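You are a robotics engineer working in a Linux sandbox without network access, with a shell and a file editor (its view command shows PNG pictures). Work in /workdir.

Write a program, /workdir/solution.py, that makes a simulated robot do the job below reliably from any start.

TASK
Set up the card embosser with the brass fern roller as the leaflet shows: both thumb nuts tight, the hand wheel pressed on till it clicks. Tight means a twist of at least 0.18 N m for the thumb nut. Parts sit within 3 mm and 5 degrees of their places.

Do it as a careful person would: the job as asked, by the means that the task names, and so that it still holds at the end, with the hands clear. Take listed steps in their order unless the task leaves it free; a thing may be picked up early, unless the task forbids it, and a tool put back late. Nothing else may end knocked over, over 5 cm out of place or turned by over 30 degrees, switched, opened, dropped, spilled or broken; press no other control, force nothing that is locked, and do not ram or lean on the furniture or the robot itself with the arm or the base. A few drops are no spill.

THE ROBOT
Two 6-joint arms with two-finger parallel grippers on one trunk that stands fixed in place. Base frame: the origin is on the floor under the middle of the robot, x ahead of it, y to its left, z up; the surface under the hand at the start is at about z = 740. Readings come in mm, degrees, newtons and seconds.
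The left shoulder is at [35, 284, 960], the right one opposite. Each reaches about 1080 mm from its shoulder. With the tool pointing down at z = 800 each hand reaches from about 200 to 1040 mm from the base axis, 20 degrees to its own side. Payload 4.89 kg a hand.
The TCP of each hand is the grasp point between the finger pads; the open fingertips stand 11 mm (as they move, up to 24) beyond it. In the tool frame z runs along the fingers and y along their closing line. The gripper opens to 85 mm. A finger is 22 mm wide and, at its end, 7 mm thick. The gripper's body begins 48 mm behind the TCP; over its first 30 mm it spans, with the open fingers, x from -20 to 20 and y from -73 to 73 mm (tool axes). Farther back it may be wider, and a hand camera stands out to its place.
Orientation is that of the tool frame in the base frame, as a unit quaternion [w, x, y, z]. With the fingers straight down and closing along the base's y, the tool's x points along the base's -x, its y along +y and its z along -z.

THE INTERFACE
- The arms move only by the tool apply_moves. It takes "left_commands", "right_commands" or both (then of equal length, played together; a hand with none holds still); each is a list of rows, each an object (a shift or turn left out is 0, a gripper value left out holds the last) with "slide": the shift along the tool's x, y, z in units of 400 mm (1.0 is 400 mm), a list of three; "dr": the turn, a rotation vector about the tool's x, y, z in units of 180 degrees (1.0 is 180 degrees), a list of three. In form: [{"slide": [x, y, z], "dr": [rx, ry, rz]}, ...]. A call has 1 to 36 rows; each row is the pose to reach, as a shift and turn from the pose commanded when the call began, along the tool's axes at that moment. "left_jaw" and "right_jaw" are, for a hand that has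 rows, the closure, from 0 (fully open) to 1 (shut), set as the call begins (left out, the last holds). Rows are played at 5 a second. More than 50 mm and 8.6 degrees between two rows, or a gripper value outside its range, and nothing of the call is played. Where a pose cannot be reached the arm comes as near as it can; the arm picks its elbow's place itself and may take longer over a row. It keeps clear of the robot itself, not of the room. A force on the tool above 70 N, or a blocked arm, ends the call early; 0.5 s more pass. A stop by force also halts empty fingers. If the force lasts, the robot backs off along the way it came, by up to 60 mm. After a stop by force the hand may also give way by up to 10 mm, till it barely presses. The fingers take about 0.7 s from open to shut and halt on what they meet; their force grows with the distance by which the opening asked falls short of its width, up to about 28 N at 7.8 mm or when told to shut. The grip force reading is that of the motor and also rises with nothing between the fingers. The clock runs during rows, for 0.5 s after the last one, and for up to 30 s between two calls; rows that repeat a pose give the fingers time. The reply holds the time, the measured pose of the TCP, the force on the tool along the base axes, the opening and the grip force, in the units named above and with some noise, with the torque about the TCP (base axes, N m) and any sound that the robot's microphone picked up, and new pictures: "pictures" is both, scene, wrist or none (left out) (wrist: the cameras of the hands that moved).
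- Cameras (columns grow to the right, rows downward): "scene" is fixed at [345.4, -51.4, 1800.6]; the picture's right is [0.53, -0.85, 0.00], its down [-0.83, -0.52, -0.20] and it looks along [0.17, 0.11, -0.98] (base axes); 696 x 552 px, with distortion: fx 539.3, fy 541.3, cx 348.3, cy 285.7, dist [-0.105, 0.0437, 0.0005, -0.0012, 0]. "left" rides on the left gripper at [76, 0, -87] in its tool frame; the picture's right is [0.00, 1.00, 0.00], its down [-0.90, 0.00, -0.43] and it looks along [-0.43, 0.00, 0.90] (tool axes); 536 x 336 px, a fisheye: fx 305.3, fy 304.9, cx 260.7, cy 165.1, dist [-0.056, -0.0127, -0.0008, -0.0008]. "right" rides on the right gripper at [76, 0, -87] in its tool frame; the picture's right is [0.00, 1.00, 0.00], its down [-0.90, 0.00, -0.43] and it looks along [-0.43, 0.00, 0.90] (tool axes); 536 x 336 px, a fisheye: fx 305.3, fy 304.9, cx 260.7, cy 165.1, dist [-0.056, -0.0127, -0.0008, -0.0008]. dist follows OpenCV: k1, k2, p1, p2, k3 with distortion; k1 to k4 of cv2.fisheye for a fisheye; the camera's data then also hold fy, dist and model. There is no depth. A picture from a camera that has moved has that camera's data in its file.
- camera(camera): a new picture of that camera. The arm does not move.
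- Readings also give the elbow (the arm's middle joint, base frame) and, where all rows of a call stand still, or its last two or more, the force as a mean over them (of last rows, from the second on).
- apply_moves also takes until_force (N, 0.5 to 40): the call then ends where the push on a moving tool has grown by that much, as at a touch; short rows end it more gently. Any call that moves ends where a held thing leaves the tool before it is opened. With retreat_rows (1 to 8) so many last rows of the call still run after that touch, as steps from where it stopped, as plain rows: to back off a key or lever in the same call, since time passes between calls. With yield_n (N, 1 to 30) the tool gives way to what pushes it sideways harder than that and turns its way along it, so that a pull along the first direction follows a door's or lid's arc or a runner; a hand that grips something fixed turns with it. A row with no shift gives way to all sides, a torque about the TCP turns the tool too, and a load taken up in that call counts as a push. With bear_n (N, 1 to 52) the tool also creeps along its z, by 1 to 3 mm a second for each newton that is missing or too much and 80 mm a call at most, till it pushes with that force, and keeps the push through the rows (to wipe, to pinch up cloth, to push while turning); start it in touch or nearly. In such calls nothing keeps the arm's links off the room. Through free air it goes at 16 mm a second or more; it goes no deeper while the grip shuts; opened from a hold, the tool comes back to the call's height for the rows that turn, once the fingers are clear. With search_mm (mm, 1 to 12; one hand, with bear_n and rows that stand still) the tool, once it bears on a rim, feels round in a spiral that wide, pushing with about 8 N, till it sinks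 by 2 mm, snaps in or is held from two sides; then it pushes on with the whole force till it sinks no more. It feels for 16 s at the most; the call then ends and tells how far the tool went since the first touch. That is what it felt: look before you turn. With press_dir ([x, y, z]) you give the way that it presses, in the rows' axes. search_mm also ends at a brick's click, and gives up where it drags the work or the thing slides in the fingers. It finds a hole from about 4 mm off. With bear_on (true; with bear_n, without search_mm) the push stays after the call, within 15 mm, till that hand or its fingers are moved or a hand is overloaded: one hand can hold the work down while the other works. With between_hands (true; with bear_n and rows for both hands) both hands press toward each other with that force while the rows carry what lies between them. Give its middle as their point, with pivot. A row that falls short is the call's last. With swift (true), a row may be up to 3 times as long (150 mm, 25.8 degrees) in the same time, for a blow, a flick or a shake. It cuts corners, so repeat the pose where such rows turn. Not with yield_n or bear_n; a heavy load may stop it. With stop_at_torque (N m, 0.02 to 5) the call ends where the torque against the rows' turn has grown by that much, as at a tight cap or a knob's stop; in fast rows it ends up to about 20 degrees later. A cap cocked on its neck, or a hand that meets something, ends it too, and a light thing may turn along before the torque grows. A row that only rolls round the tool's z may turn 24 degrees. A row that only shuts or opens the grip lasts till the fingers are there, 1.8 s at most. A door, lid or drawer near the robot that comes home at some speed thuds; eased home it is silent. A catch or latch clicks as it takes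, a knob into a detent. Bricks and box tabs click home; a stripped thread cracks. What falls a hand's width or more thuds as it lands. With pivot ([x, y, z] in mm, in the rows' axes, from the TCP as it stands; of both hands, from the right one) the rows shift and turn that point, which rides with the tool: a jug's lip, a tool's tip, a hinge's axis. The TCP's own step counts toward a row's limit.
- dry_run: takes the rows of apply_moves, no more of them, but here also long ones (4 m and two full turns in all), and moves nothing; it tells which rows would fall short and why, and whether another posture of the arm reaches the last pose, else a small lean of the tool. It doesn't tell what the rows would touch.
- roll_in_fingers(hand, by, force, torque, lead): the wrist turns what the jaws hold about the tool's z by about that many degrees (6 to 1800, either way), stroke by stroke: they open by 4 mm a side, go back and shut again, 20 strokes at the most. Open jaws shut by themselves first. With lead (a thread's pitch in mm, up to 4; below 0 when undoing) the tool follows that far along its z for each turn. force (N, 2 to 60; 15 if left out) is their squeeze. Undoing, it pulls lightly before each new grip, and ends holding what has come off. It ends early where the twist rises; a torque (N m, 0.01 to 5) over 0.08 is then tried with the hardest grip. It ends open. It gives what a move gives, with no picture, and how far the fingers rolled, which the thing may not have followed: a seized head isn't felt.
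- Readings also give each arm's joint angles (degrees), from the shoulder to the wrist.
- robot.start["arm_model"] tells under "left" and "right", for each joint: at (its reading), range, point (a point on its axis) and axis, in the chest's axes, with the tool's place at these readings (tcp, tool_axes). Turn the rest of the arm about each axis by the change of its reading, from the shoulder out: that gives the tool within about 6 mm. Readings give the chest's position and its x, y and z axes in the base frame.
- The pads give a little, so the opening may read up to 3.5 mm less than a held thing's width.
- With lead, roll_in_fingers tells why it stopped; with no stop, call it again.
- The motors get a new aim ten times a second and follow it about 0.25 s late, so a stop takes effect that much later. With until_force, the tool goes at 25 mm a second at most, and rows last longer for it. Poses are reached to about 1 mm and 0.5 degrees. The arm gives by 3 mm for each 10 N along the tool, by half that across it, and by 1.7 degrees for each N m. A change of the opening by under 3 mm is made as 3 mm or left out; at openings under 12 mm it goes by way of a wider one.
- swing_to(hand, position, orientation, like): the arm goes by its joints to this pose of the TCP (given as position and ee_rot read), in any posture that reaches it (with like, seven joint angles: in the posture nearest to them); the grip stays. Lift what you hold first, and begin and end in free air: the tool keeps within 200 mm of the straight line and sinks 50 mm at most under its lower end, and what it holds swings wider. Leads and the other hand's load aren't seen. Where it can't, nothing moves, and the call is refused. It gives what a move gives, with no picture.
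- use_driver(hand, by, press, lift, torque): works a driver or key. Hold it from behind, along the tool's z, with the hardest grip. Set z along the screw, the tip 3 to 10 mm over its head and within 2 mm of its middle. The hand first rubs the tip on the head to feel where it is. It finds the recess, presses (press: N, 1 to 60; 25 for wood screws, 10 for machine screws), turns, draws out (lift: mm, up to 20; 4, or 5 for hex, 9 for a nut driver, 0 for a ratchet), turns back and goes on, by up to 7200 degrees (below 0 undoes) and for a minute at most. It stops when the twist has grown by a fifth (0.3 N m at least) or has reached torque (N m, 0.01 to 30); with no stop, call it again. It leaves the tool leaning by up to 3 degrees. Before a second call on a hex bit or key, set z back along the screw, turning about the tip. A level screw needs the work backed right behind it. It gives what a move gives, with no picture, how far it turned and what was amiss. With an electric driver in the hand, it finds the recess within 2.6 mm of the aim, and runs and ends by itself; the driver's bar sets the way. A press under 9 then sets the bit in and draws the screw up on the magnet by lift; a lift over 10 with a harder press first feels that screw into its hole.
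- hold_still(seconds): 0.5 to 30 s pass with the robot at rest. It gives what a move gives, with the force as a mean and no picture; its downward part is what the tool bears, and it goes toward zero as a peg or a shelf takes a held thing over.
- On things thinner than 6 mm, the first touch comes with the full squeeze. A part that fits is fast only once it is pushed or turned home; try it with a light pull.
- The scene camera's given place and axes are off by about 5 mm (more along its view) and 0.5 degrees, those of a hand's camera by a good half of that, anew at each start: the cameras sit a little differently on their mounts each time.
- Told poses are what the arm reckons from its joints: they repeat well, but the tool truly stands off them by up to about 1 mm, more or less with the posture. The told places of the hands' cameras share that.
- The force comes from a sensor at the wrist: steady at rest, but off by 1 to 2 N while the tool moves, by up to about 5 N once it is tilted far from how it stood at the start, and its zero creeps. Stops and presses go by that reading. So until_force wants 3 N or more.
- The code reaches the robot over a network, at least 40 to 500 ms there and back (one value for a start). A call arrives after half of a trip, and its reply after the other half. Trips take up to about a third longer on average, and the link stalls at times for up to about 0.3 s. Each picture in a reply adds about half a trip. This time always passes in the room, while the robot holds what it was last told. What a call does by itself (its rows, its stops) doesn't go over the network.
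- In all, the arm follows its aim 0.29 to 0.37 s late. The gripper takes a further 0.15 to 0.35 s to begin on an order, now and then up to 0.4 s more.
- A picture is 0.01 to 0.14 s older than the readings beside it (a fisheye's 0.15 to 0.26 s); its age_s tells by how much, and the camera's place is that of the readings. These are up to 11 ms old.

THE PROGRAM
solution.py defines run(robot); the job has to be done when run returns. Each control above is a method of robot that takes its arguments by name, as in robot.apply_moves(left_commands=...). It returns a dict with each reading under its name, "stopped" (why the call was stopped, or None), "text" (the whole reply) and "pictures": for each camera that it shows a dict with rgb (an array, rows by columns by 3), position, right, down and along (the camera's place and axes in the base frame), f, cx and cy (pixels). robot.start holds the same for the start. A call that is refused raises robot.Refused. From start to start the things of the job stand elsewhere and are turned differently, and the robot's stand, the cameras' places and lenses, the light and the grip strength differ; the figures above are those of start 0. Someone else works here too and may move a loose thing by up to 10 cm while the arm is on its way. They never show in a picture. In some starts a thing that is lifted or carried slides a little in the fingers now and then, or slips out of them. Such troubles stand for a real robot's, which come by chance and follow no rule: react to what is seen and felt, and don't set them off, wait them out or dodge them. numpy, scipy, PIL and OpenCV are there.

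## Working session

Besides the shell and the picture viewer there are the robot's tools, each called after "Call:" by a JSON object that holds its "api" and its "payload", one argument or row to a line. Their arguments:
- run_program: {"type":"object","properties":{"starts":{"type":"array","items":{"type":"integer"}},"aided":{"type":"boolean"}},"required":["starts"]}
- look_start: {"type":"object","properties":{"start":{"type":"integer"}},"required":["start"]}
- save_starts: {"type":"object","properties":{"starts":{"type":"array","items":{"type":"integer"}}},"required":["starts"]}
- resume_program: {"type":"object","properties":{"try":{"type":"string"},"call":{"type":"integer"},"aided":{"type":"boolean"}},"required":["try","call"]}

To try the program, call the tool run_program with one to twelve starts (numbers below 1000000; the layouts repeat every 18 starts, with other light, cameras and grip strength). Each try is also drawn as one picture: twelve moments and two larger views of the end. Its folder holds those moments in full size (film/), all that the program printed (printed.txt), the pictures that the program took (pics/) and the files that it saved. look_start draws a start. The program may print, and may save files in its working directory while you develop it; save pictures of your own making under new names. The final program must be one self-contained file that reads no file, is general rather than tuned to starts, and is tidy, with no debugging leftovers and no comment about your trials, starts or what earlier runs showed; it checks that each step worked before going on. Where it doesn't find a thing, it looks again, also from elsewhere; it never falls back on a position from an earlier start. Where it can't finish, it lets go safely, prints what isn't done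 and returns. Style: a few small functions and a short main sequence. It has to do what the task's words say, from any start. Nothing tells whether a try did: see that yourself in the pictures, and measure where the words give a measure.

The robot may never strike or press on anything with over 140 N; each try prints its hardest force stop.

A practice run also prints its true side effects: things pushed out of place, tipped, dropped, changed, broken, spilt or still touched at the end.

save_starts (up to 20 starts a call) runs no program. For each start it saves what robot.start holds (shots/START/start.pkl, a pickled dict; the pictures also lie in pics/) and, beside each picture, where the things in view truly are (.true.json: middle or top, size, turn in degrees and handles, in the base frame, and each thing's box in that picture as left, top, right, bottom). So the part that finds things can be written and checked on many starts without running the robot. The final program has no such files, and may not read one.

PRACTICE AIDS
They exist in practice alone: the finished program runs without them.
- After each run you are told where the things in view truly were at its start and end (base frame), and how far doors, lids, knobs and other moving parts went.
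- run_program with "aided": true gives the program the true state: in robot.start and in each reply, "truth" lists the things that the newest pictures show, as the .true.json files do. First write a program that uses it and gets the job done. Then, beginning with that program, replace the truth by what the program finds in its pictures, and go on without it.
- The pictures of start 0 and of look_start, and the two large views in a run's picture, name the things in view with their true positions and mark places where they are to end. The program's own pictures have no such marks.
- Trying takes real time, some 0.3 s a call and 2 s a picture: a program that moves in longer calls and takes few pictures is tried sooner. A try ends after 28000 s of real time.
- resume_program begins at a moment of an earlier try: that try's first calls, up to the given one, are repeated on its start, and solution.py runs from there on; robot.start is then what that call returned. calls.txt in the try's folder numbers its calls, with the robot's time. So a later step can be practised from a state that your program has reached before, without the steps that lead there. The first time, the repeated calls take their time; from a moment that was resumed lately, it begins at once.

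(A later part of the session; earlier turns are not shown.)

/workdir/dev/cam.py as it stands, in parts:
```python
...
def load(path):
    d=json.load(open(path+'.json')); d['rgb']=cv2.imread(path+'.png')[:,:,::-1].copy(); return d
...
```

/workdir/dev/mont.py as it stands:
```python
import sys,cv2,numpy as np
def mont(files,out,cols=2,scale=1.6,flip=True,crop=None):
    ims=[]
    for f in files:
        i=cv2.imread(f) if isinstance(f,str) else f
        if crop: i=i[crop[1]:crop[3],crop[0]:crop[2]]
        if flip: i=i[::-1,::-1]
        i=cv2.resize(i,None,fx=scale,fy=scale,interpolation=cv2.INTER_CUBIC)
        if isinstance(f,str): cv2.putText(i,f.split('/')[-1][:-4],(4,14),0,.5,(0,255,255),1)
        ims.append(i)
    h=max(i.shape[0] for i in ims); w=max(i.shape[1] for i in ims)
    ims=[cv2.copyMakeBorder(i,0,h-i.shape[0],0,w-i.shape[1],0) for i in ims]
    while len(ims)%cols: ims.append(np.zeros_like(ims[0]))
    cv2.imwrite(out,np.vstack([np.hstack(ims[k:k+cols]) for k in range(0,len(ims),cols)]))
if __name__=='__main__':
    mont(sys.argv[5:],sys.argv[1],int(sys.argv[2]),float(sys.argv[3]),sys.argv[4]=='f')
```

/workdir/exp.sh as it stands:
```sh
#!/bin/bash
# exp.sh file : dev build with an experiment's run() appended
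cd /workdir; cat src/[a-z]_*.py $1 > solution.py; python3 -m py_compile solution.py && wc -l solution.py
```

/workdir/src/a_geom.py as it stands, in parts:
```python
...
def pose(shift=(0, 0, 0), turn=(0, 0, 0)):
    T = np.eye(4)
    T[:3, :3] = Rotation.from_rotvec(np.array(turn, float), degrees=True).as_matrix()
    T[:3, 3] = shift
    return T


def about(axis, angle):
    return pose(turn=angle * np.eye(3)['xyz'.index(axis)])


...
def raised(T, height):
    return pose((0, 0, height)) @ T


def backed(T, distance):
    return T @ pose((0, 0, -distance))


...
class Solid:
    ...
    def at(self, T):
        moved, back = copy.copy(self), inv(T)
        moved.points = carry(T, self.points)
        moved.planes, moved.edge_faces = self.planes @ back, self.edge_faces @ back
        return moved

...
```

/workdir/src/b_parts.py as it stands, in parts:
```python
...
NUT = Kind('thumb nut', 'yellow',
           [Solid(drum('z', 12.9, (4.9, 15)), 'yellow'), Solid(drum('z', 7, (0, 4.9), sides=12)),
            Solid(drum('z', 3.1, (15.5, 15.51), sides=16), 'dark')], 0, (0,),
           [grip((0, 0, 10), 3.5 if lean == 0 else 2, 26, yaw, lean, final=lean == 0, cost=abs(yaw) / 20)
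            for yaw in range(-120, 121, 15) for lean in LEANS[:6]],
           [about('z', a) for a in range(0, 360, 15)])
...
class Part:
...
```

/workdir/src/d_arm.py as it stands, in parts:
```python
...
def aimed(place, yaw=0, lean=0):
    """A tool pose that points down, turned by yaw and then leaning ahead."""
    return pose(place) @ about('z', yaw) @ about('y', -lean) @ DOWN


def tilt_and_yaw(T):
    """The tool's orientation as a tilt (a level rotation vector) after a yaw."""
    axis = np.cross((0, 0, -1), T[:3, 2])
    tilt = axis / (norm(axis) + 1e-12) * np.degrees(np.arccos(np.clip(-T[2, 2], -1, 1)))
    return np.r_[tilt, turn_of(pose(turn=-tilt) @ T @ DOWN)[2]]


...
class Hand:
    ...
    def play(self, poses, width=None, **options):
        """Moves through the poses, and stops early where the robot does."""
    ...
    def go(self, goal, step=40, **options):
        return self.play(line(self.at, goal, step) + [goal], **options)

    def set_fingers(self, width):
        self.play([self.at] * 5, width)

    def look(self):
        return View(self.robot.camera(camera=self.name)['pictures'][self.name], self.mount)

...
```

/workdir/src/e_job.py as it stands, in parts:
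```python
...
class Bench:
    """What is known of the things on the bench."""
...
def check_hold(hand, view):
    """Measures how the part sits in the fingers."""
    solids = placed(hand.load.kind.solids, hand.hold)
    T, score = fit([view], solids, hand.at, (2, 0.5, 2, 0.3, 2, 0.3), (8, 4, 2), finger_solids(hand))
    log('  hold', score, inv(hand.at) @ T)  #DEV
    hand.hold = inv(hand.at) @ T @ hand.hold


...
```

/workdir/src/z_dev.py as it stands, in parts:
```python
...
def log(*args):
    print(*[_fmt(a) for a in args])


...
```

Call:
{"api": "resume_program", "payload": {
  "try": "008_start0",
  "call": 128
}}

```text
start 0: the program crashed; ended at 363 s after 29 calls; force stops 0; side effects: em wheel is still touched; picture: runs/009_start0/film.png
truly, at the start (base frame, mm): rubber roller middle [578.0, 313.0, 772.0], turned 31.0 degrees; fern roller middle [635.0, 357.0, 772.0], turned 31.0 degrees; pressure block middle [580.0, -271.0, 752.0], turned -101.0 degrees; pressure block middle [823.0, -256.0, 752.0], turned 67.0 degrees; bridge plate middle [568.0, 70.0, 755.0], turned 99.0 degrees; thumb nut middle [667.0, -181.0, 747.0], turned 134.0 degrees; thumb nut middle [562.0, -161.0, 747.0], turned 81.0 degrees; hand wheel middle [833.0, -182.0, 772.0], turned -142.0 degrees; roller cradle middle [636.0, 357.0, 757.0], turned -59.0 degrees; ribbed roller middle [697.0, 394.0, 772.0], turned 31.0 degrees; embosser leaflet middle [873.0, 87.0, 873.0], turned -90.0 degrees
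truly, at the end (base frame, mm): rubber roller middle [685.0, 67.0, 784.0], turned 0.0 degrees; fern roller middle [685.0, 75.0, 820.0], turned 0.0 degrees; pressure block middle [685.0, 130.0, 842.0], turned -90.0 degrees; bridge plate middle [686.0, 74.0, 870.0], turned 90.0 degrees; thumb nut middle [656.0, -209.0, 747.0], turned -126.0 degrees; thumb nut middle [705.0, 130.0, 873.0], turned -93.0 degrees; hand wheel middle [834.0, -182.0, 802.0], turned -142.0 degrees; chock block middle [833.0, -183.0, 746.0], turned -52.0 degrees; embosser leaflet middle [873.0, 87.0, 873.0], turned -90.0 degrees; roller cradle middle [635.0, 357.0, 757.0], turned -59.0 degrees; gift tray middle [555.0, 670.0, 760.0], turned -90.0 degrees; ribbed roller middle [697.0, 394.0, 772.0], turned 31.0 degrees
  stopped: stopped in row 4 (left hand): the force on the tool changed by as much as was asked; the commanded pose now lies on the row's line, as far along as th
  in <0.4 -0.3 3.7 | 0.1 0.1 -0.3> [-0.10 0.70 0.60]
clock: 337.8
left_position: [705.6, 129.6, 894.7]
left_ee_rot: [-0.005, 0.986, 0.167, -0.018]
left_force: [-0.2, -0.1, -0.1]
left_mean force: [0.55, 0.26, -0.41]
left_ft_torque: [0.01, -0.05, -0.02]
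left_gripper_width: 84.8
left_grasp_force: 0.1
left_joint angles: [13.2, 35.7, 0.0, 79.1, 112.7, 89.8, -147.5]
left_elbow: [300.2, 356.1, 1305.0]
right_position: [439.2, -469.4, 1060.7]
right_ee_rot: [-0.001, 0.001, 1.0, 0.001]
right_force: [-0.5, -0.2, -0.2]
right_mean force: [-0.15, 0.04, -0.04]
right_ft_torque: [0.04, -0.08, 0.03]
right_gripper_width: 85.2
right_grasp_force: 0.1
right_joint angles: [-28.0, -17.6, 0.0, 116.7, 99.0, 90.0, -27.8]
right_elbow: [-49.9, -353.8, 1365.1]
chest position: [-0.1, 0.0, 959.8]
chest axes: [[1.0, 0.0, 0.0], [0.0, 1.0, 0.0], [0.0, 0.0, 1.0]]
fingers rolled: 880.0
strokes: 6 <-1.3 -2.5 2.7 | -6.6 0.1 -160.4>
   [fit005_fit_part]   seated 0.83 <-3.0 -1.2 0.4 | -0.4 1.9 0.6>
recognise hand wheel <833.0 -182.0 772.0 | 0.0 0.0 38.0> ((0.78, <833.0 -181.2 771.6 | 0.0 0.0 37.4>))
   [fit006_take] take right hand wheel 0.74 <833.0 -181.2 771.6 | 0.0 0.0 37.4> <833.3 -181.9 773.6 | 0.0 0.0 37.6> grip <-0.0 -7.5 12.4 | -116.4 116.4 20.5>
  at grasp <0.2 -0.4 0.4 | 0.1 0.0 -0.2> [0.60 -0.40 1.00]
  gripped 51.60 27.50 [0.90 -0.90 0.80]
   [fit007_check_hold]   hold 0.59 <0.3 0.1 -0.1 | 0.1 -0.5 0.3>
Traceback (most recent call last):
  File "solution.py", line 967, in run
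    fit_part(bench, *STEPS[7])
    ~~~~~~~~^^^^^^^^^^^^^^^^^^
  File "solution.py", line 862, in fit_part
    goal = line_up(bench, hand, seat @ turn)
  File "solution.py", line 848, in line_up
    bench.travel(hand, way_in(kind, hand.frame @ seat, distance + 12) @ inv(hand.hold))
    ~~~~~~~~~~~~^^^^^^^^^^^^^^^^^^^^^^^^^^^^^^^^^^^^^^^^^^^^^^^^^^^^^^^^^^^^^^^^^^^^^^^
  File "solution.py", line 585, in travel
    route = hand.route(goal, max(hand.width, width or 0), self.obstacles(hand.load))
  File "solution.py", line 551, in route
    raise Trouble(f'the {self.name} hand has no clear way')
<run_path>.Trouble: the right hand has no clear way
```

```bash
cd /workdir; R=runs/009_start0; head -16 $R/printed.txt | cut -c1-250; cat $R/calls.txt | tail -30; ls $R $R/pics; python3 dev/mont.py /tmp/m.png 2 0.7 f $R/fit003*.jpg $R/fit005*.jpg $R/fit006*.jpg $R/fit007*.jpg
```

```text
dict_keys(['stopped', 'text', 'clock', 'left_position', 'left_ee_rot', 'left_force', 'left_mean force', 'left_ft_torque', 'left_gripper_width', 'left_grasp_force', 'left_joint angles', 'left_elbow', 'right_position', 'right_ee_rot', 'right_force', 'r
[ 59.9 420.  959.8]
recognise thumb nut <562.0 -161.0 740.0 | 0.0 0.0 0.0> ((0.76, <562.1 -160.9 739.9 | 0.0 0.0 0.9>), (0.54, <652.7 -208.3 740.1 | 0.0 0.0 0.8>))
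   [fit001_take] take left thumb nut 0.85 <562.1 -160.9 739.9 | 0.0 0.0 0.9> <561.8 -160.1 740.0 | 0.0 0.0 0.9> grip <-0.0 0.0 27.7 | 0.0 180.0 0.0>
  at grasp <-0.1 0.1 -0.1 | 0.1 0.1 0.0> [0.20 0.60 -0.20]
  gripped 25.60 27.60 [0.70 1.00 0.40]
   [fit002_check_hold]   hold 0.98 <0.3 0.8 -0.5 | -0.0 -1.8 0.0>
   [fit003_check_hold]   hold 0.97 <0.1 0.1 0.2 | 0.0 -0.7 0.0>
   [fit004_line_up]   frame here 0.65 <1.2 0.6 0.9 | 0.0 0.0 -0.2>
  lined up <0.4 0.3 9.5 | -0.3 -0.1 0.1> [0.40 0.20 -0.60]
   stopped: stopped in row 4 (left hand): the force on the tool changed by as much as was asked; the commanded pose now lies on the row's line, as far along as th
  in <0.4 -0.3 3.7 | 0.1 0.1 -0.3> [-0.10 0.70 0.60]
clock: 337.8
left_position: [705.6, 129.6, 894.7]
left_ee_rot: [-0.005, 0.986, 0.167, -0.018]
left_force: [-0.2, -0.1, -0.1]
128 241.6 s apply_moves
129 244.2 s apply_moves
130 248.5 s apply_moves
131 248.6 s camera
132 253.0 s apply_moves
133 257.9 s apply_moves
134 258.0 s camera
135 259.3 s apply_moves
136 261.2 s apply_moves
137 263.6 s apply_moves
138 265.4 s apply_moves
139 265.5 s camera
140 270.0 s apply_moves
141 270.1 s camera
142 271.5 s apply_moves
143 272.9 s apply_moves
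144 337.8 s roll_in_fingers
145 340.4 s apply_moves
146 342.0 s apply_moves
147 342.1 s camera
148 348.2 s apply_moves
149 352.0 s apply_moves
150 352.2 s camera
151 355.5 s apply_moves
152 355.6 s camera
153 356.9 s apply_moves
154 358.8 s apply_moves
155 361.0 s apply_moves
156 362.8 s apply_moves
157 363.0 s camera
runs/009_start0:
calls.txt
film
film.png
fit001_take.jpg
fit001_take.pkl
fit002_check_hold.jpg
fit002_check_hold.pkl
fit003_check_hold.jpg
fit003_check_hold.pkl
fit004_line_up.jpg
fit004_line_up.pkl
fit005_fit_part.jpg
fit005_fit_part.pkl
fit006_take.jpg
fit006_take.pkl
fit007_check_hold.jpg
fit007_check_hold.pkl
pics
printed.txt
solution.py

runs/009_start0/pics:
161_right.json
161_right.png
165_left.json
165_left.png
170_left.json
170_left.png
173_left.json
173_left.png
180_left.json
180_left.png
183_right.json
183_right.png
185_right.json
185_right.png
191_right.json
191_right.png
```

View /tmp/m.png

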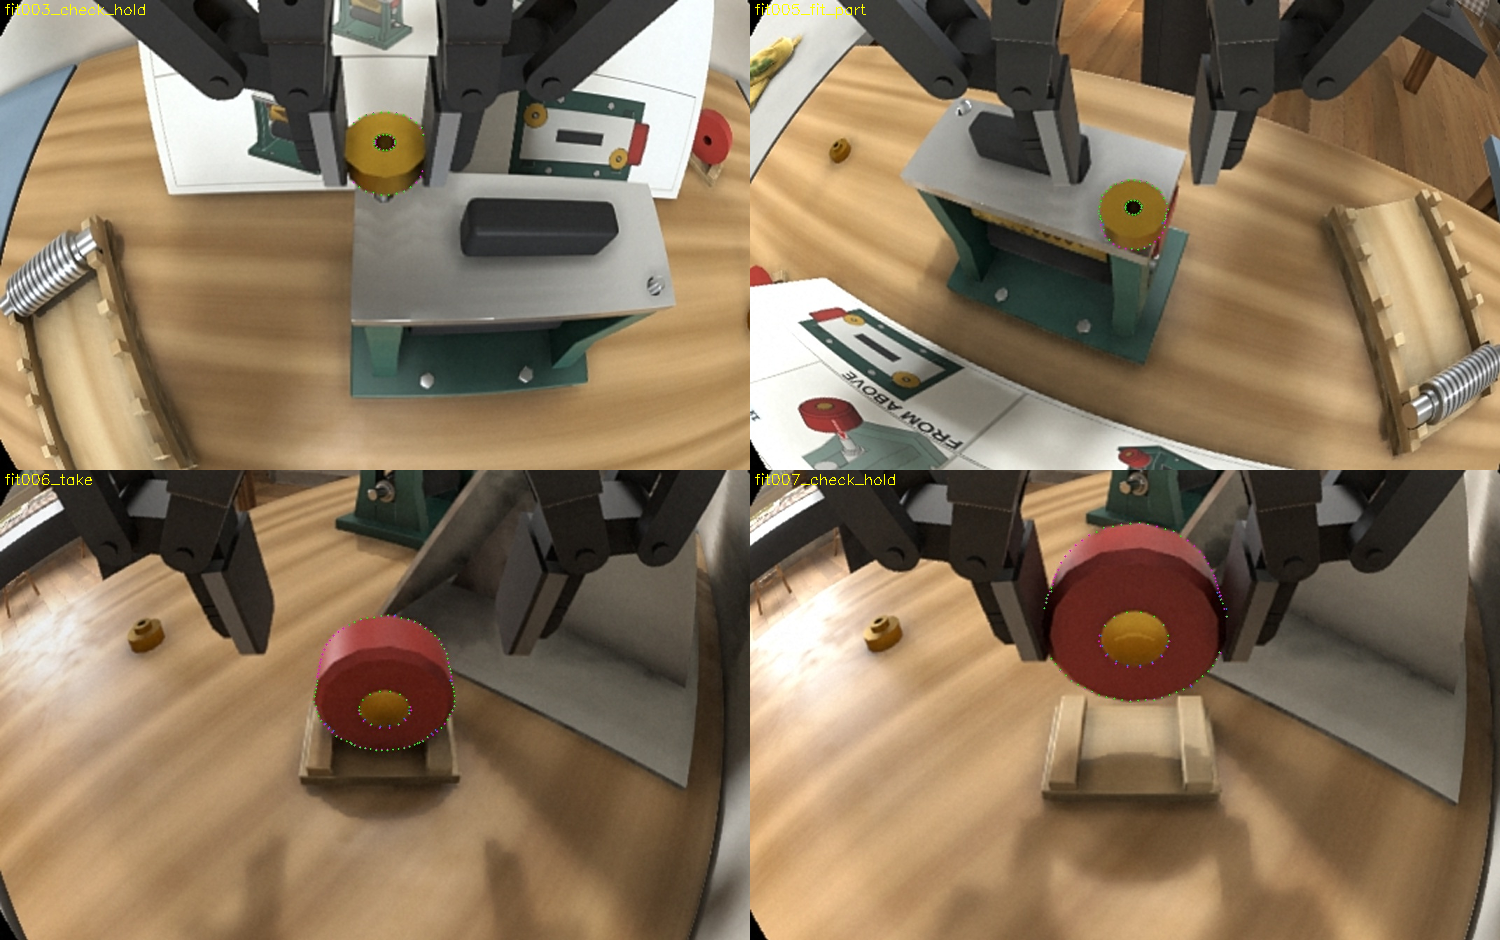

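```bash
cd /workdir; cat > dev/exp1.py <<'E'

def run(robot):
    robot.start.setdefault('arm_model', {n: {'point': [[60, s * 420, 0]]} for n, s in (('left', 1), ('right', -1))})
    hand = Hand(robot, 'left')
    log(hand.at, hand.force, hand.torque, hand.width)
    def roll(by, n=None, **o):
        n = n or int(abs(by) / 15) + 1
        T = hand.at
        r = hand.play([T @ about('z', by * (k + 1) / n) for k in range(n)] + [T @ about('z', by)], **o)
        log('roll', by, r['clock'], hand.at[:3, 3], tilt_and_yaw(hand.at), hand.force, hand.torque, hand.width, r['text'].split('\n')[-1])
    roll(-60, bear_n=5)
    roll(-60, bear_n=5)
    for k in range(4):
        roll(60, bear_n=5, stop_at_torque=0.2)
    for s in range(4):
        hand.set_fingers(31)
        T = hand.at
        hand.go(raised(T, 22))
        roll(-240)
        hand.go(raised(hand.at, -22), step=8, until_force=6)
        hand.set_fingers(0)
        log('regrip', hand.at[:3, 3], hand.force, hand.torque, hand.width)
        for k in range(3):
            roll(80, bear_n=5, stop_at_torque=0.2)
            if hand.reply['stopped']: 
                hand.look()
                return
    hand.look()
E
./exp.sh dev/exp1.py
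```

```text
977 solution.py
```

Call:
{"api": "resume_program", "payload": {
  "try": "009_start0",
  "call": 143
}}

```text
start 0: the program ran to its end; ended at 299 s after 13 calls; force stops 0; side effects: none; picture: runs/010_start0/film.png
truly, at the start (base frame, mm): rubber roller middle [578.0, 313.0, 772.0], turned 31.0 degrees; fern roller middle [635.0, 357.0, 772.0], turned 31.0 degrees; pressure block middle [580.0, -271.0, 752.0], turned -101.0 degrees; pressure block middle [823.0, -256.0, 752.0], turned 67.0 degrees; bridge plate middle [568.0, 70.0, 755.0], turned 99.0 degrees; thumb nut middle [667.0, -181.0, 747.0], turned 134.0 degrees; thumb nut middle [562.0, -161.0, 747.0], turned 81.0 degrees; hand wheel middle [833.0, -182.0, 772.0], turned -142.0 degrees; roller cradle middle [636.0, 357.0, 757.0], turned -59.0 degrees; ribbed roller middle [697.0, 394.0, 772.0], turned 31.0 degrees; embosser leaflet middle [873.0, 87.0, 873.0], turned -90.0 degrees
truly, at the end (base frame, mm): rubber roller middle [685.0, 67.0, 784.0], turned 0.0 degrees; fern roller middle [685.0, 75.0, 820.0], turned 0.0 degrees; pressure block middle [685.0, 20.0, 842.0], turned -90.0 degrees; bridge plate middle [686.0, 74.0, 870.0], turned 90.0 degrees; thumb nut middle [656.0, -209.0, 747.0], turned -126.0 degrees; thumb nut middle [624.0, -29.0, 747.0], turned 54.0 degrees; hand wheel middle [833.0, -182.0, 772.0], turned -142.0 degrees; embosser leaflet middle [873.0, 87.0, 873.0], turned -90.0 degrees; chock block middle [832.0, -184.0, 746.0], turned -52.0 degrees; roller cradle middle [635.0, 357.0, 757.0], turned -59.0 degrees; yellow t-shirt middle [583.0, -646.0, 762.0], its own corners (two of the hem, then the upper outer ends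) [[564.0, -698.0, 743.0], [582.0, -639.0, 742.0], [650.0, -667.0, 741.0], [471.0, -596.0, 741.0]], the middle of its top edge [591.0, -589.0, 742.0], 22% lying open; ribbed roller middle [697.0, 394.0, 772.0], turned 31.0 degrees
<655.3 26.5 928.3 | 0.7 -177.8 0.2> [-0.10 0.40 0.50] [-0.07 -0.03 0.00] 0.00
roll -60 273.70 [654.30 26.00 915.50] [-0.20 2.40 0.00 60.16] [0.50 0.40 -0.30] [-0.04 0.06 0.00] 0.00 chest axes: [[1.0, 0.0, 0.0], [0.0, 1.0, 0.0], [0.0, 0.0, 1.0]]
roll -60 275.70 [654.30 26.60 903.30] [-0.08 2.16 0.00 120.10] [-0.10 -0.30 0.40] [0.05 -0.05 0.01] 0.00 chest axes: [[1.0, 0.0, 0.0], [0.0, 1.0, 0.0], [0.0, 0.0, 1.0]]
roll 60 277.70 [653.70 26.50 890.70] [0.01 2.26 0.00 60.26] [0.10 -0.20 0.10] [0.03 0.00 0.01] 0.00 chest axes: [[1.0, 0.0, 0.0], [0.0, 1.0, 0.0], [0.0, 0.0, 1.0]]
roll 60 279.70 [654.40 28.30 887.50] [0.22 2.29 0.00 0.23] [0.60 6.80 4.90] [0.20 -0.06 0.06] 0.00 chest axes: [[1.0, 0.0, 0.0001], [0.0, 1.0, -0.0002], [-0.0001, 0.0002, 1.0]]
roll 60 281.70 [654.10 28.70 887.40] [0.27 2.09 0.00 -59.59] [1.00 8.50 5.60] [0.11 -0.07 0.10] 0.00 chest axes: [[1.0, 0.0, 0.0001], [0.0, 1.0, -0.0002], [-0.0001, 0.0002, 1.0]]
roll 60 283.70 [652.80 26.30 887.40] [0.06 2.42 0.00 -119.84] [-1.90 2.30 6.40] [0.01 -0.03 0.04] 0.00 chest axes: [[1.0, 0.0, 0.0002], [0.0, 1.0, 0.0], [-0.0002, 0.0, 1.0]]
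roll -240 292.50 [653.20 26.40 907.60] [-0.03 2.26 0.00 120.51] [-0.30 0.00 -0.30] [0.00 -0.04 0.01] 30.80 chest axes: [[1.0, 0.0, 0.0], [0.0, 1.0, 0.0], [0.0, 0.0, 1.0]]
regrip [659.20 30.30 887.80] [14.90 8.40 2.00] [0.17 -0.40 0.13] 4.80
   stopped: stopped in row 3 (left hand): the torque grew by the amount asked; the commanded pose is now the measured one
roll 80 298.30 [664.00 33.60 887.50] [0.56 0.58 0.00 91.78] [0.80 2.70 -1.90] [0.18 -0.05 0.00] 0.00 stopped in row 3 (left hand): the torque grew by the amount asked; the commanded pose is now the measured one
```

```bash
cd /workdir; head -c 900 shots/0/pics/000_scene.true.json; echo; python3 - <<'E'
import json,glob
for s in range(18):
    t=json.load(open(f'/workdir/shots/{s}/pics/000_scene.true.json'))
    t=t if isinstance(t,list) else t.get('things',t)
    print(s,[(x['name'],x.get('middle')) for x in t if 'nut' in x['name']])
E
cat dev/frames.json
```

```text
{"time_s": 0.0, "things": [{"name": "rubber roller", "centre": [578.0, 313.0, 772.0], "size": [36.0, 36.0, 143.0], "yaw": 31.0, "tilt": 90, "foot_top_z": [753.0, 791.0], "box": [236, 193, 296, 212]}, {"name": "fern roller", "centre": [635.0, 357.0, 772.0], "size": [36.0, 36.0, 126.0], "yaw": 31.0, "tilt": 90, "foot_top_z": [753.0, 791.0]}, {"name": "pressure block", "centre": [580.0, -271.0, 752.0], "size": [21.0, 30.0, 24.0], "yaw": -101.0, "tilt": 0, "foot_top_z": [740.0, 764.0], "box": [505, 345, 525, 365]}, {"name": "pressure block", "centre": [823.0, -256.0, 752.0], "size": [21.0, 30.0, 24.0], "yaw": 67.0, "tilt": 0, "foot_top_z": [740.0, 764.0], "box": [554, 239, 574, 258]}, {"name": "bridge plate", "centre": [568.0, 70.0, 755.0], "size": [132.0, 58.0, 30.0], "yaw": 99.0, "tilt": 0, "foot_top_z": [740.0, 770.0], "box": [327, 246, 399, 297]}, {"name":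 "thumb nut", "centre": [667.0, 
0 [('thumb nut', None), ('thumb nut', None)]
1 [('thumb nut', None), ('thumb nut', None)]
2 [('thumb nut', None), ('thumb nut', None)]
3 [('thumb nut', None), ('thumb nut', None)]
4 [('thumb nut', None), ('thumb nut', None)]
5 [('thumb nut', None), ('thumb nut', None)]
6 [('thumb nut', None), ('thumb nut', None)]
7 [('thumb nut', None), ('thumb nut', None)]
8 [('thumb nut', None), ('thumb nut', None)]
9 [('thumb nut', None), ('thumb nut', None)]
10 [('thumb nut', None), ('thumb nut', None)]
11 [('thumb nut', None), ('thumb nut', None)]
12 [('thumb nut', None), ('thumb nut', None)]
13 [('thumb nut', None), ('thumb nut', None)]
14 [('thumb nut', None), ('thumb nut', None)]
15 [('thumb nut', None), ('thumb nut', None)]
16 [('thumb nut', None), ('thumb nut', None)]
17 [('thumb nut', None), ('thumb nut', None)]
{"0": [684.7239778783124, 77.83617346119851, 0.8813215319373349], "1": [735.1961885764922, 73.68592628229615, -0.18757460844311608], "2": [782.3645401899237, 73.11535446427145, -0.7750892457577168], "3": [833.2035740714226, 157.23077717677708, 1.9289687199641328], "4": [781.7360134371924, -27.031451232656647, 0.3014037749504346], "5": [832.88597247964, -75.88765504448389, -0.09132200139996074], "6": [839.4130808482228, 125.1721234835133, 0.16597153690668137], "7": [682.8822182002874, -28.229681770637594, -0.5350930314165655], "8": [782.6236014993109, -23.236463103144715, 0.11052182341788054], "9": [685.4074676463943, -78.70101399360588, -1.3766134549775901], "10": [685.6608133398557, 121.51465273204019, 0.41647055327235066], "11": [833.2369404003026, -23.37458152107766, 0.4998951336346081], "12": [682.410476648181, 25.003135723499593, -0.4517730081656675], "13": [733.7994064817752, 21.027935624380095, 0.5435762078099569], "14": [734.3244293844664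, -27.133024912992923, -1.1010322727998494], "15": [835.2009108495794, 73.1533213182383, -0.308382138698074], "16": [828.4891296768932, 26.65962351007089, -0.04915976722245743], "17": [682.515219787267, 74.04107864976868, -0.0709178385105208]}
```

```bash
cd /workdir; python3 - <<'E'
import json,glob
for s in range(18):
    d={}
    for f in glob.glob(f'/workdir/shots/{s}/pics/*.true.json'):
        for x in json.load(open(f))['things']:
            d[(x['name'],tuple(x['centre'][:2]))]=1
    print(s,[(k[0].split()[-1],int(k[1][0]),int(k[1][1])) for k in sorted(d) if k[0].split()[-1] in ('nut','block','plate','wheel','cradle') and 'chock' not in k[0]])
E
cat > dev/exp1.py <<'E'

def run(robot):
    bench = Bench(robot)
    hand = bench.hands[1]
    hand.go(aimed((560, -250, 1050)))
    things = robot.camera(camera='right')['truth']
    things = things['things'] if isinstance(things, dict) else things
    nuts = [t['centre'] for t in things if t['name'] == 'thumb nut']
    c = min(nuts, key=lambda c: c[0])
    part = Part(NUT, pose((c[0], c[1], 740.5)))
    g = [g for g in NUT.grips if g.cost == 0][0]
    tool = part.at @ g.tool
    hand.go(backed(tool, 80), width=42)
    hand.go(tool, step=15)
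    hand.set_fingers(0)
    hand.load, hand.hold = part, inv(hand.at) @ part.at
    hand.go(raised(hand.at, 40), step=10)
    top = hand.at
    log('start', hand.width)
    for k in range(12):
        check_hold(hand, hand.look())
        log(k, hand.reply['clock'], hand.hold, hand.width, hand.reply['right_grasp_force'])
        way = [pose((0, 0, 0)), pose((-40, 0, 0)), pose((-40, 0, 40)), pose((0, 0, 40))]
        r = hand.play([w @ top for w in way * 3] + [top, top])
        if r['stopped']:
            log(r['text'].split('chest axes')[1], hand.at)
            hand.look()
            return
E
./exp.sh dev/exp1.py
```

```text
0 [('plate', 568, 70), ('wheel', 833, -182), ('block', 580, -271), ('block', 823, -256), ('cradle', 636, 357), ('nut', 562, -161), ('nut', 667, -181)]
1 [('plate', 674, -153), ('wheel', 846, -271), ('block', 598, 72), ('block', 768, -104), ('cradle', 665, 378), ('nut', 604, -324), ('nut', 610, -22)]
2 [('plate', 746, -367), ('wheel', 964, -249), ('block', 684, 10), ('block', 697, -180), ('nut', 816, -42), ('nut', 835, -263)]
3 [('plate', 738, -35), ('wheel', 919, -242), ('block', 853, -165), ('block', 1030, -129), ('cradle', 762, 480), ('nut', 714, 135), ('nut', 1054, -214)]
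4 [('plate', 858, -359), ('wheel', 963, -350), ('block', 688, -107), ('block', 713, -301), ('cradle', 748, 242), ('nut', 627, -79), ('nut', 1015, -283)]
5 [('plate', 875, -359), ('wheel', 1052, -341), ('block', 703, -423), ('block', 784, -272), ('cradle', 794, 227), ('nut', 700, -173), ('nut', 900, -59)]
6 [('plate', 734, -66), ('wheel', 900, -116), ('block', 799, -269), ('block', 1052, -126), ('nut', 775, 213), ('nut', 866, -208)]
7 [('plate', 893, -405), ('wheel', 939, -231), ('block', 617, -410), ('block', 709, -179), ('nut', 661, -277), ('nut', 781, -370)]
8 [('plate', 771, -218), ('wheel', 1029, -285), ('block', 682, -117), ('block', 764, -328), ('nut', 871, -368), ('nut', 955, -424)]
9 [('plate', 665, -346), ('wheel', 913, -370), ('block', 581, -18), ('block', 642, -442), ('cradle', 618, 197), ('nut', 557, -91), ('nut', 836, -331)]
10 [('plate', 678, -150), ('wheel', 844, -131), ('block', 535, -280), ('block', 572, 323), ('nut', 584, 136), ('nut', 834, -227)]
11 [('plate', 691, -299), ('wheel', 917, -294), ('block', 796, 120), ('block', 854, -399), ('cradle', 778, 303), ('nut', 797, -172), ('nut', 806, -330)]
12 [('plate', 690, -338), ('wheel', 860, -238), ('block', 578, -48), ('block', 728, -197), ('nut', 558, 60), ('nut', 653, -211)]
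13 [('plate', 680, -206), ('wheel', 906, -215), ('block', 731, -312), ('block', 828, -195), ('cradle', 686, 266), ('nut', 640, -58), ('nut', 978, -260)]
14 [('plate', 710, -368), ('wheel', 871, -303), ('block', 641, 86), ('block', 889, -417), ('cradle', 755, 335), ('nut', 612, -5), ('nut', 750, -157)]
15 [('plate', 785, -80), ('wheel', 1027, -221), ('block', 759, 192), ('block', 1008, -287), ('cradle', 765, 360), ('nut', 735, -251), ('nut', 891, -208)]
16 [('plate', 903, -310), ('wheel', 1024, -285), ('block', 739, -259), ('block', 817, -168), ('nut', 711, -40), ('nut', 783, -372)]
17 [('plate', 593, -179), ('wheel', 771, -209), ('block', 530, 89), ('block', 659, 193), ('nut', 714, -279), ('nut', 776, -264)]
977 solution.py
```

Call:
{"api": "run_program", "payload": {
  "starts": [0,18,36,1,7],
  "aided": true
}}

```text
start 0: the program ran to its end; ended at 56 s after 30 calls; force stops 0; side effects: none; picture: runs/011_start0/film.png
truly, at the start (base frame, mm): rubber roller middle [578.0, 313.0, 772.0], turned 31.0 degrees; fern roller middle [635.0, 357.0, 772.0], turned 31.0 degrees; pressure block middle [580.0, -271.0, 752.0], turned -101.0 degrees; pressure block middle [823.0, -256.0, 752.0], turned 67.0 degrees; bridge plate middle [568.0, 70.0, 755.0], turned 99.0 degrees; thumb nut middle [667.0, -181.0, 747.0], turned 134.0 degrees; thumb nut middle [562.0, -161.0, 747.0], turned 81.0 degrees; hand wheel middle [833.0, -182.0, 772.0], turned -142.0 degrees; roller cradle middle [636.0, 357.0, 757.0], turned -59.0 degrees; ribbed roller middle [697.0, 394.0, 772.0], turned 31.0 degrees; embosser leaflet middle [873.0, 87.0, 873.0], turned -90.0 degrees
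truly, at the end (base frame, mm): rubber roller middle [578.0, 313.0, 772.0], turned 31.0 degrees; fern roller middle [635.0, 357.0, 772.0], turned 31.0 degrees; pressure block middle [580.0, -271.0, 752.0], turned -101.0 degrees; pressure block middle [823.0, -256.0, 752.0], turned 67.0 degrees; bridge plate middle [568.0, 70.0, 755.0], turned 99.0 degrees; thumb nut middle [667.0, -181.0, 747.0], turned 134.0 degrees; thumb nut middle [561.0, -161.0, 747.0], turned 71.0 degrees; hand wheel middle [833.0, -182.0, 772.0], turned -142.0 degrees; chock block middle [832.0, -184.0, 746.0], turned -52.0 degrees; roller cradle middle [636.0, 357.0, 757.0], turned -59.0 degrees; embosser leaflet middle [873.0, 87.0, 873.0], turned -90.0 degrees; ribbed roller middle [697.0, 394.0, 772.0], turned 31.0 degrees
   stopped: stopped in row 6 (right hand): the held thing left the tool; the commanded pose is now the measured one
start 0.00
   [fit001_check_hold]   hold 0.05 <1.6 -0.0 0.9 | 0.0 0.4 -0.0>
0 9.90 <1.6 0.6 28.5 | -0.0 -179.6 -0.0> 0.00 18.30
   [fit002_check_hold]   hold 0.05 <0.1 -0.0 0.0 | 0.0 0.0 -0.0>
1 13.80 <1.7 0.6 28.5 | -0.0 -179.6 -0.0> 0.00 18.40
   [fit003_check_hold]   hold 0.00 <0.0 0.0 0.0 | 0.0 0.0 0.0>
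2 17.60 <1.7 0.6 28.5 | -0.0 -179.6 -0.0> 0.00 18.50
   [fit004_check_hold]   hold 0.00 <0.0 0.0 0.0 | -0.0 -0.0 0.0>
3 21.40 <1.7 0.6 28.5 | -0.0 -179.6 -0.0> 0.00 18.00
   [fit005_check_hold]   hold 0.05 <0.1 -0.0 0.1 | 0.0 0.0 -0.0>
4 25.30 <1.8 0.6 28.6 | -0.0 -179.5 -0.0> 0.00 18.30
   [fit006_check_hold]   hold 0.00 <-0.0 0.0 0.0 | 0.0 0.0 -0.0>
5 29.10 <1.8 0.6 28.6 | -0.0 -179.5 -0.0> 0.00 18.50
   [fit007_check_hold]   hold 0.00 <0.0 0.0 0.0 | 0.0 -0.0 -0.0>
6 32.90 <1.8 0.6 28.6 | -0.0 -179.5 -0.0> 0.00 18.10
   [fit008_check_hold]   hold 0.00 <0.0 0.0 0.0 | 0.0 -0.0 -0.0>
7 36.80 <1.8 0.6 28.6 | -0.0 -179.5 -0.0> 0.00 18.30
   [fit009_check_hold]   hold 0.00 <0.0 0.0 0.0 | 0.0 0.0 0.0>
8 40.60 <1.8 0.6 28.6 | -0.0 -179.5 -0.0> 0.00 18.70
   [fit010_check_hold]   hold 0.00 <0.0 0.0 0.0 | -0.0 0.0 0.0>
9 44.50 <1.8 0.6 28.6 | -0.0 -179.5 -0.0> 0.00 18.50
   [fit011_check_hold]   hold 0.05 <0.5 -0.0 0.3 | 0.0 0.1 -0.0>
10 48.30 <2.3 0.6 28.8 | -0.0 -179.4 -0.0> 0.00 18.50
   [fit012_check_hold]   hold 0.00 <0.0 0.0 0.0 | -0.0 -0.0 0.0>
11 52.10 <2.3 0.6 28.8 | -0.0 -179.4 -0.0> 0.00 18.00

start 18: the program ran to its end; ended at 66 s after 30 calls; force stops 0; side effects: em nut1 is still touched; picture: runs/011_start18/film.png
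truly, at the start (base frame, mm): rubber roller middle [578.0, 313.0, 772.0], turned 31.0 degrees; fern roller middle [635.0, 357.0, 772.0], turned 31.0 degrees; pressure block middle [580.0, -271.0, 752.0], turned -101.0 degrees; pressure block middle [823.0, -256.0, 752.0], turned 67.0 degrees; bridge plate middle [568.0, 70.0, 755.0], turned 99.0 degrees; thumb nut middle [667.0, -181.0, 747.0], turned 134.0 degrees; thumb nut middle [562.0, -161.0, 747.0], turned 81.0 degrees; hand wheel middle [833.0, -182.0, 772.0], turned -142.0 degrees; roller cradle middle [636.0, 357.0, 757.0], turned -59.0 degrees; ribbed roller middle [697.0, 394.0, 772.0], turned 31.0 degrees; embosser leaflet middle [873.0, 87.0, 873.0], turned -90.0 degrees
truly, at the end (base frame, mm): rubber roller middle [578.0, 313.0, 772.0], turned 31.0 degrees; fern roller middle [635.0, 357.0, 772.0], turned 31.0 degrees; pressure block middle [580.0, -271.0, 752.0], turned -101.0 degrees; pressure block middle [823.0, -256.0, 752.0], turned 67.0 degrees; bridge plate middle [568.0, 70.0, 755.0], turned 99.0 degrees; thumb nut middle [667.0, -181.0, 747.0], turned 134.0 degrees; thumb nut middle [562.0, -162.0, 787.0], turned 80.0 degrees; hand wheel middle [833.0, -182.0, 772.0], turned -142.0 degrees; chock block middle [832.0, -184.0, 746.0], turned -52.0 degrees; roller cradle middle [636.0, 357.0, 757.0], turned -59.0 degrees; ribbed roller middle [697.0, 394.0, 772.0], turned 31.0 degrees; embosser leaflet middle [873.0, 87.0, 873.0], turned -90.0 degrees
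start 25.50
   [fit001_check_hold]   hold 0.95 <-0.4 -2.9 -0.4 | 0.3 -2.2 -0.0>
0 12.10 <-0.9 -2.4 27.4 | 0.0 177.7 0.4> 25.50 34.80
   [fit002_check_hold]   hold 0.89 <-0.2 -0.1 0.4 | -0.0 -0.4 -0.0>
1 16.50 <-1.3 -2.4 27.7 | 0.0 177.3 0.4> 25.50 35.10
   [fit003_check_hold]   hold 0.89 <-0.2 0.2 0.2 | -0.1 0.0 -0.0>
2 21.00 <-1.5 -2.2 27.9 | 0.0 177.3 0.3> 25.50 34.90
   [fit004_check_hold]   hold 0.91 <0.0 -0.1 0.1 | 0.0 -0.4 -0.0>
3 25.50 <-1.7 -2.3 28.0 | 0.0 176.9 0.3> 25.50 34.40
   [fit005_check_hold]   hold 0.94 <0.1 -0.0 -0.1 | -0.0 0.4 -0.0>
4 29.90 <-1.3 -2.3 27.9 | 0.1 177.3 0.3> 25.50 34.70
   [fit006_check_hold]   hold 0.91 <0.1 -0.1 0.0 | -0.0 -0.1 -0.0>
5 34.40 <-1.3 -2.4 27.9 | 0.1 177.2 0.2> 25.50 35.00
   [fit007_check_hold]   hold 0.91 <0.2 -0.0 0.3 | -0.0 0.1 -0.0>
6 38.80 <-1.0 -2.4 28.2 | 0.1 177.3 0.2> 25.50 34.90
   [fit008_check_hold]   hold 0.94 <-0.1 0.2 -0.0 | -0.0 -0.2 -0.0>
7 43.40 <-1.2 -2.2 28.2 | 0.1 177.1 0.2> 25.50 35.10
   [fit009_check_hold]   hold 0.94 <-0.0 -0.0 -0.1 | 0.0 0.3 -0.0>
8 47.90 <-1.1 -2.2 28.1 | 0.1 177.4 0.2> 25.50 34.20
   [fit010_check_hold]   hold 0.96 <-0.0 -0.2 -0.2 | -0.0 -0.1 -0.0>
9 52.40 <-1.2 -2.4 27.9 | 0.1 177.2 0.2> 25.50 34.90
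   [fit011_check_hold]   hold 0.91 <0.1 0.1 -0.0 | -0.1 -0.0 -0.0>
10 56.80 <-1.1 -2.3 27.8 | 0.1 177.2 0.1> 25.50 34.70
   [fit012_check_hold]   hold 0.94 <-0.4 0.2 0.2 | -0.0 0.4 -0.0>
11 61.30 <-1.4 -2.1 28.1 | 0.1 177.6 0.0> 25.50 35.30

start 36: the program ran to its end; ended at 68 s after 30 calls; force stops 0; side effects: em nut1 is still touched; picture: runs/011_start36/film.png
truly, at the start (base frame, mm): rubber roller middle [578.0, 313.0, 772.0], turned 31.0 degrees; fern roller middle [635.0, 357.0, 772.0], turned 31.0 degrees; pressure block middle [580.0, -271.0, 752.0], turned -101.0 degrees; pressure block middle [823.0, -256.0, 752.0], turned 67.0 degrees; bridge plate middle [568.0, 70.0, 755.0], turned 99.0 degrees; thumb nut middle [667.0, -181.0, 747.0], turned 134.0 degrees; thumb nut middle [562.0, -161.0, 747.0], turned 81.0 degrees; hand wheel middle [833.0, -182.0, 772.0], turned -142.0 degrees; ribbed roller middle [697.0, 394.0, 772.0], turned 31.0 degrees; roller cradle middle [636.0, 357.0, 757.0], turned -59.0 degrees; embosser leaflet middle [873.0, 87.0, 873.0], turned -90.0 degrees; chock block middle [832.0, -184.0, 746.0], turned -52.0 degrees
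truly, at the end (base frame, mm): rubber roller middle [578.0, 313.0, 772.0], turned 31.0 degrees; fern roller middle [635.0, 357.0, 772.0], turned 31.0 degrees; pressure block middle [580.0, -271.0, 752.0], turned -101.0 degrees; pressure block middle [823.0, -256.0, 752.0], turned 67.0 degrees; bridge plate middle [568.0, 70.0, 755.0], turned 99.0 degrees; thumb nut middle [667.0, -181.0, 747.0], turned 134.0 degrees; thumb nut middle [561.0, -161.0, 788.0], turned 81.0 degrees; hand wheel middle [833.0, -182.0, 772.0], turned -142.0 degrees; chock block middle [832.0, -184.0, 746.0], turned -52.0 degrees; ribbed roller middle [697.0, 394.0, 772.0], turned 31.0 degrees; roller cradle middle [636.0, 357.0, 757.0], turned -59.0 degrees; embosser leaflet middle [873.0, 87.0, 873.0], turned -90.0 degrees
start 25.60
   [fit001_check_hold]   hold 1.00 <-0.9 -0.9 -2.6 | 0.2 -2.6 0.0>
0 12.10 <-1.8 -1.1 25.4 | -0.0 177.7 0.3> 25.60 26.10
   [fit002_check_hold]   hold 0.92 <-0.0 -0.1 -0.1 | 0.1 -0.1 0.0>
1 16.70 <-1.9 -1.3 25.3 | -0.0 177.6 0.4> 25.60 25.20
   [fit003_check_hold]   hold 0.94 <-0.1 0.2 0.1 | 0.1 0.2 0.0>
2 21.40 <-2.0 -1.1 25.4 | -0.0 177.8 0.6> 25.60 26.20
   [fit004_check_hold]   hold 0.90 <0.0 0.0 -0.0 | 0.1 -0.5 0.0>
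3 26.10 <-2.2 -1.1 25.4 | -0.0 177.3 0.7> 25.60 25.90
   [fit005_check_hold]   hold 0.96 <-0.2 -0.0 0.1 | 0.0 0.3 0.0>
4 30.80 <-2.2 -1.2 25.5 | -0.0 177.6 0.7> 25.60 25.50
   [fit006_check_hold]   hold 0.92 <-0.0 -0.0 0.1 | 0.0 -0.3 0.0>
5 35.40 <-2.3 -1.3 25.7 | -0.0 177.3 0.7> 25.60 25.90
   [fit007_check_hold]   hold 0.94 <0.1 0.1 -0.1 | -0.0 0.2 -0.0>
6 40.00 <-2.2 -1.1 25.6 | -0.0 177.5 0.7> 25.60 25.60
   [fit008_check_hold]   hold 0.92 <0.1 0.1 0.1 | -0.0 0.0 -0.0>
7 44.50 <-2.1 -1.1 25.7 | -0.0 177.5 0.7> 25.60 26.10
   [fit009_check_hold]   hold 0.89 <0.1 -0.0 0.1 | 0.0 0.0 0.0>
8 49.20 <-1.9 -1.1 25.8 | -0.0 177.5 0.8> 25.60 25.90
   [fit010_check_hold]   hold 0.94 <-0.3 -0.2 0.1 | -0.0 0.2 0.0>
9 54.00 <-2.1 -1.3 25.8 | -0.0 177.7 0.8> 25.60 25.40
   [fit011_check_hold]   hold 0.94 <0.5 0.1 -0.4 | 0.0 0.3 0.0>
10 58.60 <-1.6 -1.2 25.4 | -0.0 177.9 0.8> 25.60 25.60
   [fit012_check_hold]   hold 0.92 <-0.3 -0.1 0.4 | 0.0 -0.4 0.0>
11 63.30 <-2.0 -1.3 25.8 | -0.0 177.5 0.8> 25.60 25.70

start 1: the program ran to its end; ended at 56 s after 30 calls; force stops 0; side effects: none; picture: runs/011_start1/film.png
truly, at the start (base frame, mm): rubber roller middle [593.0, 364.0, 772.0], turned 5.0 degrees; fern roller middle [664.0, 378.0, 772.0], turned 5.0 degrees; pressure block middle [598.0, 72.0, 752.0], turned -75.0 degrees; pressure block middle [768.0, -104.0, 752.0], turned 53.0 degrees; bridge plate middle [674.0, -153.0, 755.0], turned 82.0 degrees; thumb nut middle [610.0, -22.0, 747.0], turned 121.0 degrees; thumb nut middle [604.0, -324.0, 747.0], turned -116.0 degrees; hand wheel middle [846.0, -271.0, 772.0], turned 141.0 degrees; chock block middle [845.0, -270.0, 746.0], turned -129.0 degrees; roller cradle middle [665.0, 378.0,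 757.0], turned -85.0 degrees
truly, at the end (base frame, mm): rubber roller middle [593.0, 364.0, 772.0], turned 5.0 degrees; fern roller middle [664.0, 378.0, 772.0], turned 5.0 degrees; pressure block middle [598.0, 72.0, 752.0], turned -75.0 degrees; pressure block middle [768.0, -104.0, 752.0], turned 53.0 degrees; bridge plate middle [674.0, -153.0, 755.0], turned 82.0 degrees; thumb nut middle [610.0, -22.0, 747.0], turned 121.0 degrees; thumb nut middle [603.0, -322.0, 747.0], turned -112.0 degrees; hand wheel middle [846.0, -271.0, 772.0], turned 141.0 degrees; chock block middle [845.0, -270.0, 746.0], turned -129.0 degrees; yellow t-shirt middle [633.0, -646.0, 762.0], its own corners (two of the hem, then the upper outer ends) [[614.0, -698.0, 743.0], [632.0, -639.0, 742.0], [700.0, -667.0, 741.0], [521.0, -596.0, 741.0]], the middle of its top edge [641.0, -589.0, 742.0], 22% lying open; roller cradle middle [665.0, 378.0, 757.0], turned -85.0 degrees
   stopped: stopped in row 6 (right hand): the held thing left the tool; the commanded pose is now the measured one
start 0.00
   [fit001_check_hold]   hold 0.00 <0.0 0.0 0.0 | 0.0 0.0 0.0>
0 10.10 <0.0 -0.7 27.6 | 0.5 179.9 0.7> 0.00 31.70
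   [fit002_check_hold]   hold 0.00 <0.0 -0.0 0.0 | 0.0 0.0 0.0>
1 13.90 <0.0 -0.7 27.6 | 0.5 179.9 0.7> 0.00 31.50
   [fit003_check_hold]   hold 0.00 <0.0 0.0 0.0 | 0.0 0.0 0.0>
2 17.70 <0.0 -0.7 27.6 | 0.5 179.9 0.7> 0.00 31.40
   [fit004_check_hold]   hold 0.00 <0.0 0.0 0.0 | -0.0 0.0 -0.0>
3 21.50 <0.0 -0.7 27.6 | 0.5 179.9 0.7> 0.00 31.20
   [fit005_check_hold]   hold 0.00 <0.0 0.0 0.0 | 0.0 0.0 0.0>
4 25.30 <0.0 -0.7 27.6 | 0.5 179.9 0.7> 0.00 31.40
   [fit006_check_hold]   hold 0.00 <0.0 0.0 0.0 | -0.0 -0.0 0.0>
5 29.10 <0.0 -0.7 27.6 | 0.5 179.9 0.7> 0.00 31.00
   [fit007_check_hold]   hold 0.00 <0.0 0.0 0.0 | -0.0 0.0 0.0>
6 32.90 <0.0 -0.7 27.6 | 0.5 179.9 0.7> 0.00 31.30
   [fit008_check_hold]   hold 0.00 <0.0 0.0 0.0 | -0.0 -0.0 -0.0>
7 36.70 <0.0 -0.7 27.6 | 0.5 179.9 0.7> 0.00 31.50
   [fit009_check_hold]   hold 0.00 <0.0 0.0 0.0 | -0.0 -0.0 -0.0>
8 40.50 <0.0 -0.7 27.6 | 0.5 179.9 0.7> 0.00 31.70
   [fit010_check_hold]   hold 0.00 <0.0 0.0 0.0 | 0.0 0.0 -0.0>
9 44.40 <0.0 -0.7 27.6 | 0.5 179.9 0.7> 0.00 31.50
   [fit011_check_hold]   hold 0.00 <0.0 0.0 0.0 | -0.0 -0.0 -0.0>
10 48.20 <0.0 -0.7 27.6 | 0.5 179.9 0.7> 0.00 31.50
   [fit012_check_hold]   hold 0.00 <0.0 0.0 0.0 | -0.0 0.0 0.0>
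11 52.00 <0.0 -0.7 27.6 | 0.5 179.9 0.7> 0.00 32.00

start 7: the program ran to its end; ended at 22 s after 13 calls; force stops 0; side effects: none; picture: runs/011_start7/film.png
truly, at the start (base frame, mm): rubber roller middle [546.0, 323.0, 772.0], turned -7.0 degrees; fern roller middle [619.0, 322.0, 772.0], turned -7.0 degrees; pressure block middle [617.0, -410.0, 752.0], turned -92.0 degrees; pressure block middle [709.0, -179.0, 752.0], turned 44.0 degrees; bridge plate middle [893.0, -405.0, 755.0], turned -174.0 degrees; thumb nut middle [781.0, -370.0, 747.0], turned -39.0 degrees; thumb nut middle [661.0, -277.0, 747.0], turned -147.0 degrees; hand wheel middle [939.0, -231.0, 772.0], turned 178.0 degrees
truly, at the end (base frame, mm): rubber roller middle [546.0, 323.0, 772.0], turned -7.0 degrees; fern roller middle [619.0, 322.0, 772.0], turned -7.0 degrees; pressure block middle [617.0, -410.0, 752.0], turned -92.0 degrees; pressure block middle [709.0, -179.0, 752.0], turned 44.0 degrees; bridge plate middle [893.0, -405.0, 755.0], turned -174.0 degrees; thumb nut middle [781.0, -370.0, 747.0], turned -39.0 degrees; thumb nut middle [656.0, -277.0, 747.0], turned -163.0 degrees; hand wheel middle [939.0, -231.0, 772.0], turned 178.0 degrees; chock block middle [937.0, -231.0, 746.0], turned -92.0 degrees; embosser leaflet middle [867.0, 28.0, 873.0], turned -92.0 degrees
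start 25.20
   [fit001_check_hold]   hold 0.98 <-0.3 -0.6 -5.5 | 0.1 -2.6 0.0>
0 10.30 <-1.4 -1.0 22.5 | -0.4 177.4 0.5> 25.20 31.00
   [fit002_check_hold]   hold 0.98 <-0.2 0.0 -0.1 | 0.0 -0.0 0.0>
1 14.00 <-1.6 -1.0 22.5 | -0.4 177.3 0.6> 25.20 30.50
   [fit003_check_hold]   hold 1.00 <0.1 -0.0 0.7 | 0.0 -0.0 0.0>
2 17.80 <-1.6 -1.0 23.2 | -0.4 177.3 0.6> 25.20 30.80
   stopped: stopped in row 14 (right hand): the held thing left the tool; the commanded pose is now the measured one
: [[1.0, 0.0, 0.0001], [0.0, 1.0, 0.0], [-0.0001, 0.0, 1.0]]
stopped in row 14 (right hand): the held thing left the tool; the commanded pose is now the measured one <661.6 -277.0 808.8 | 0.4 -179.8 -0.4>
```

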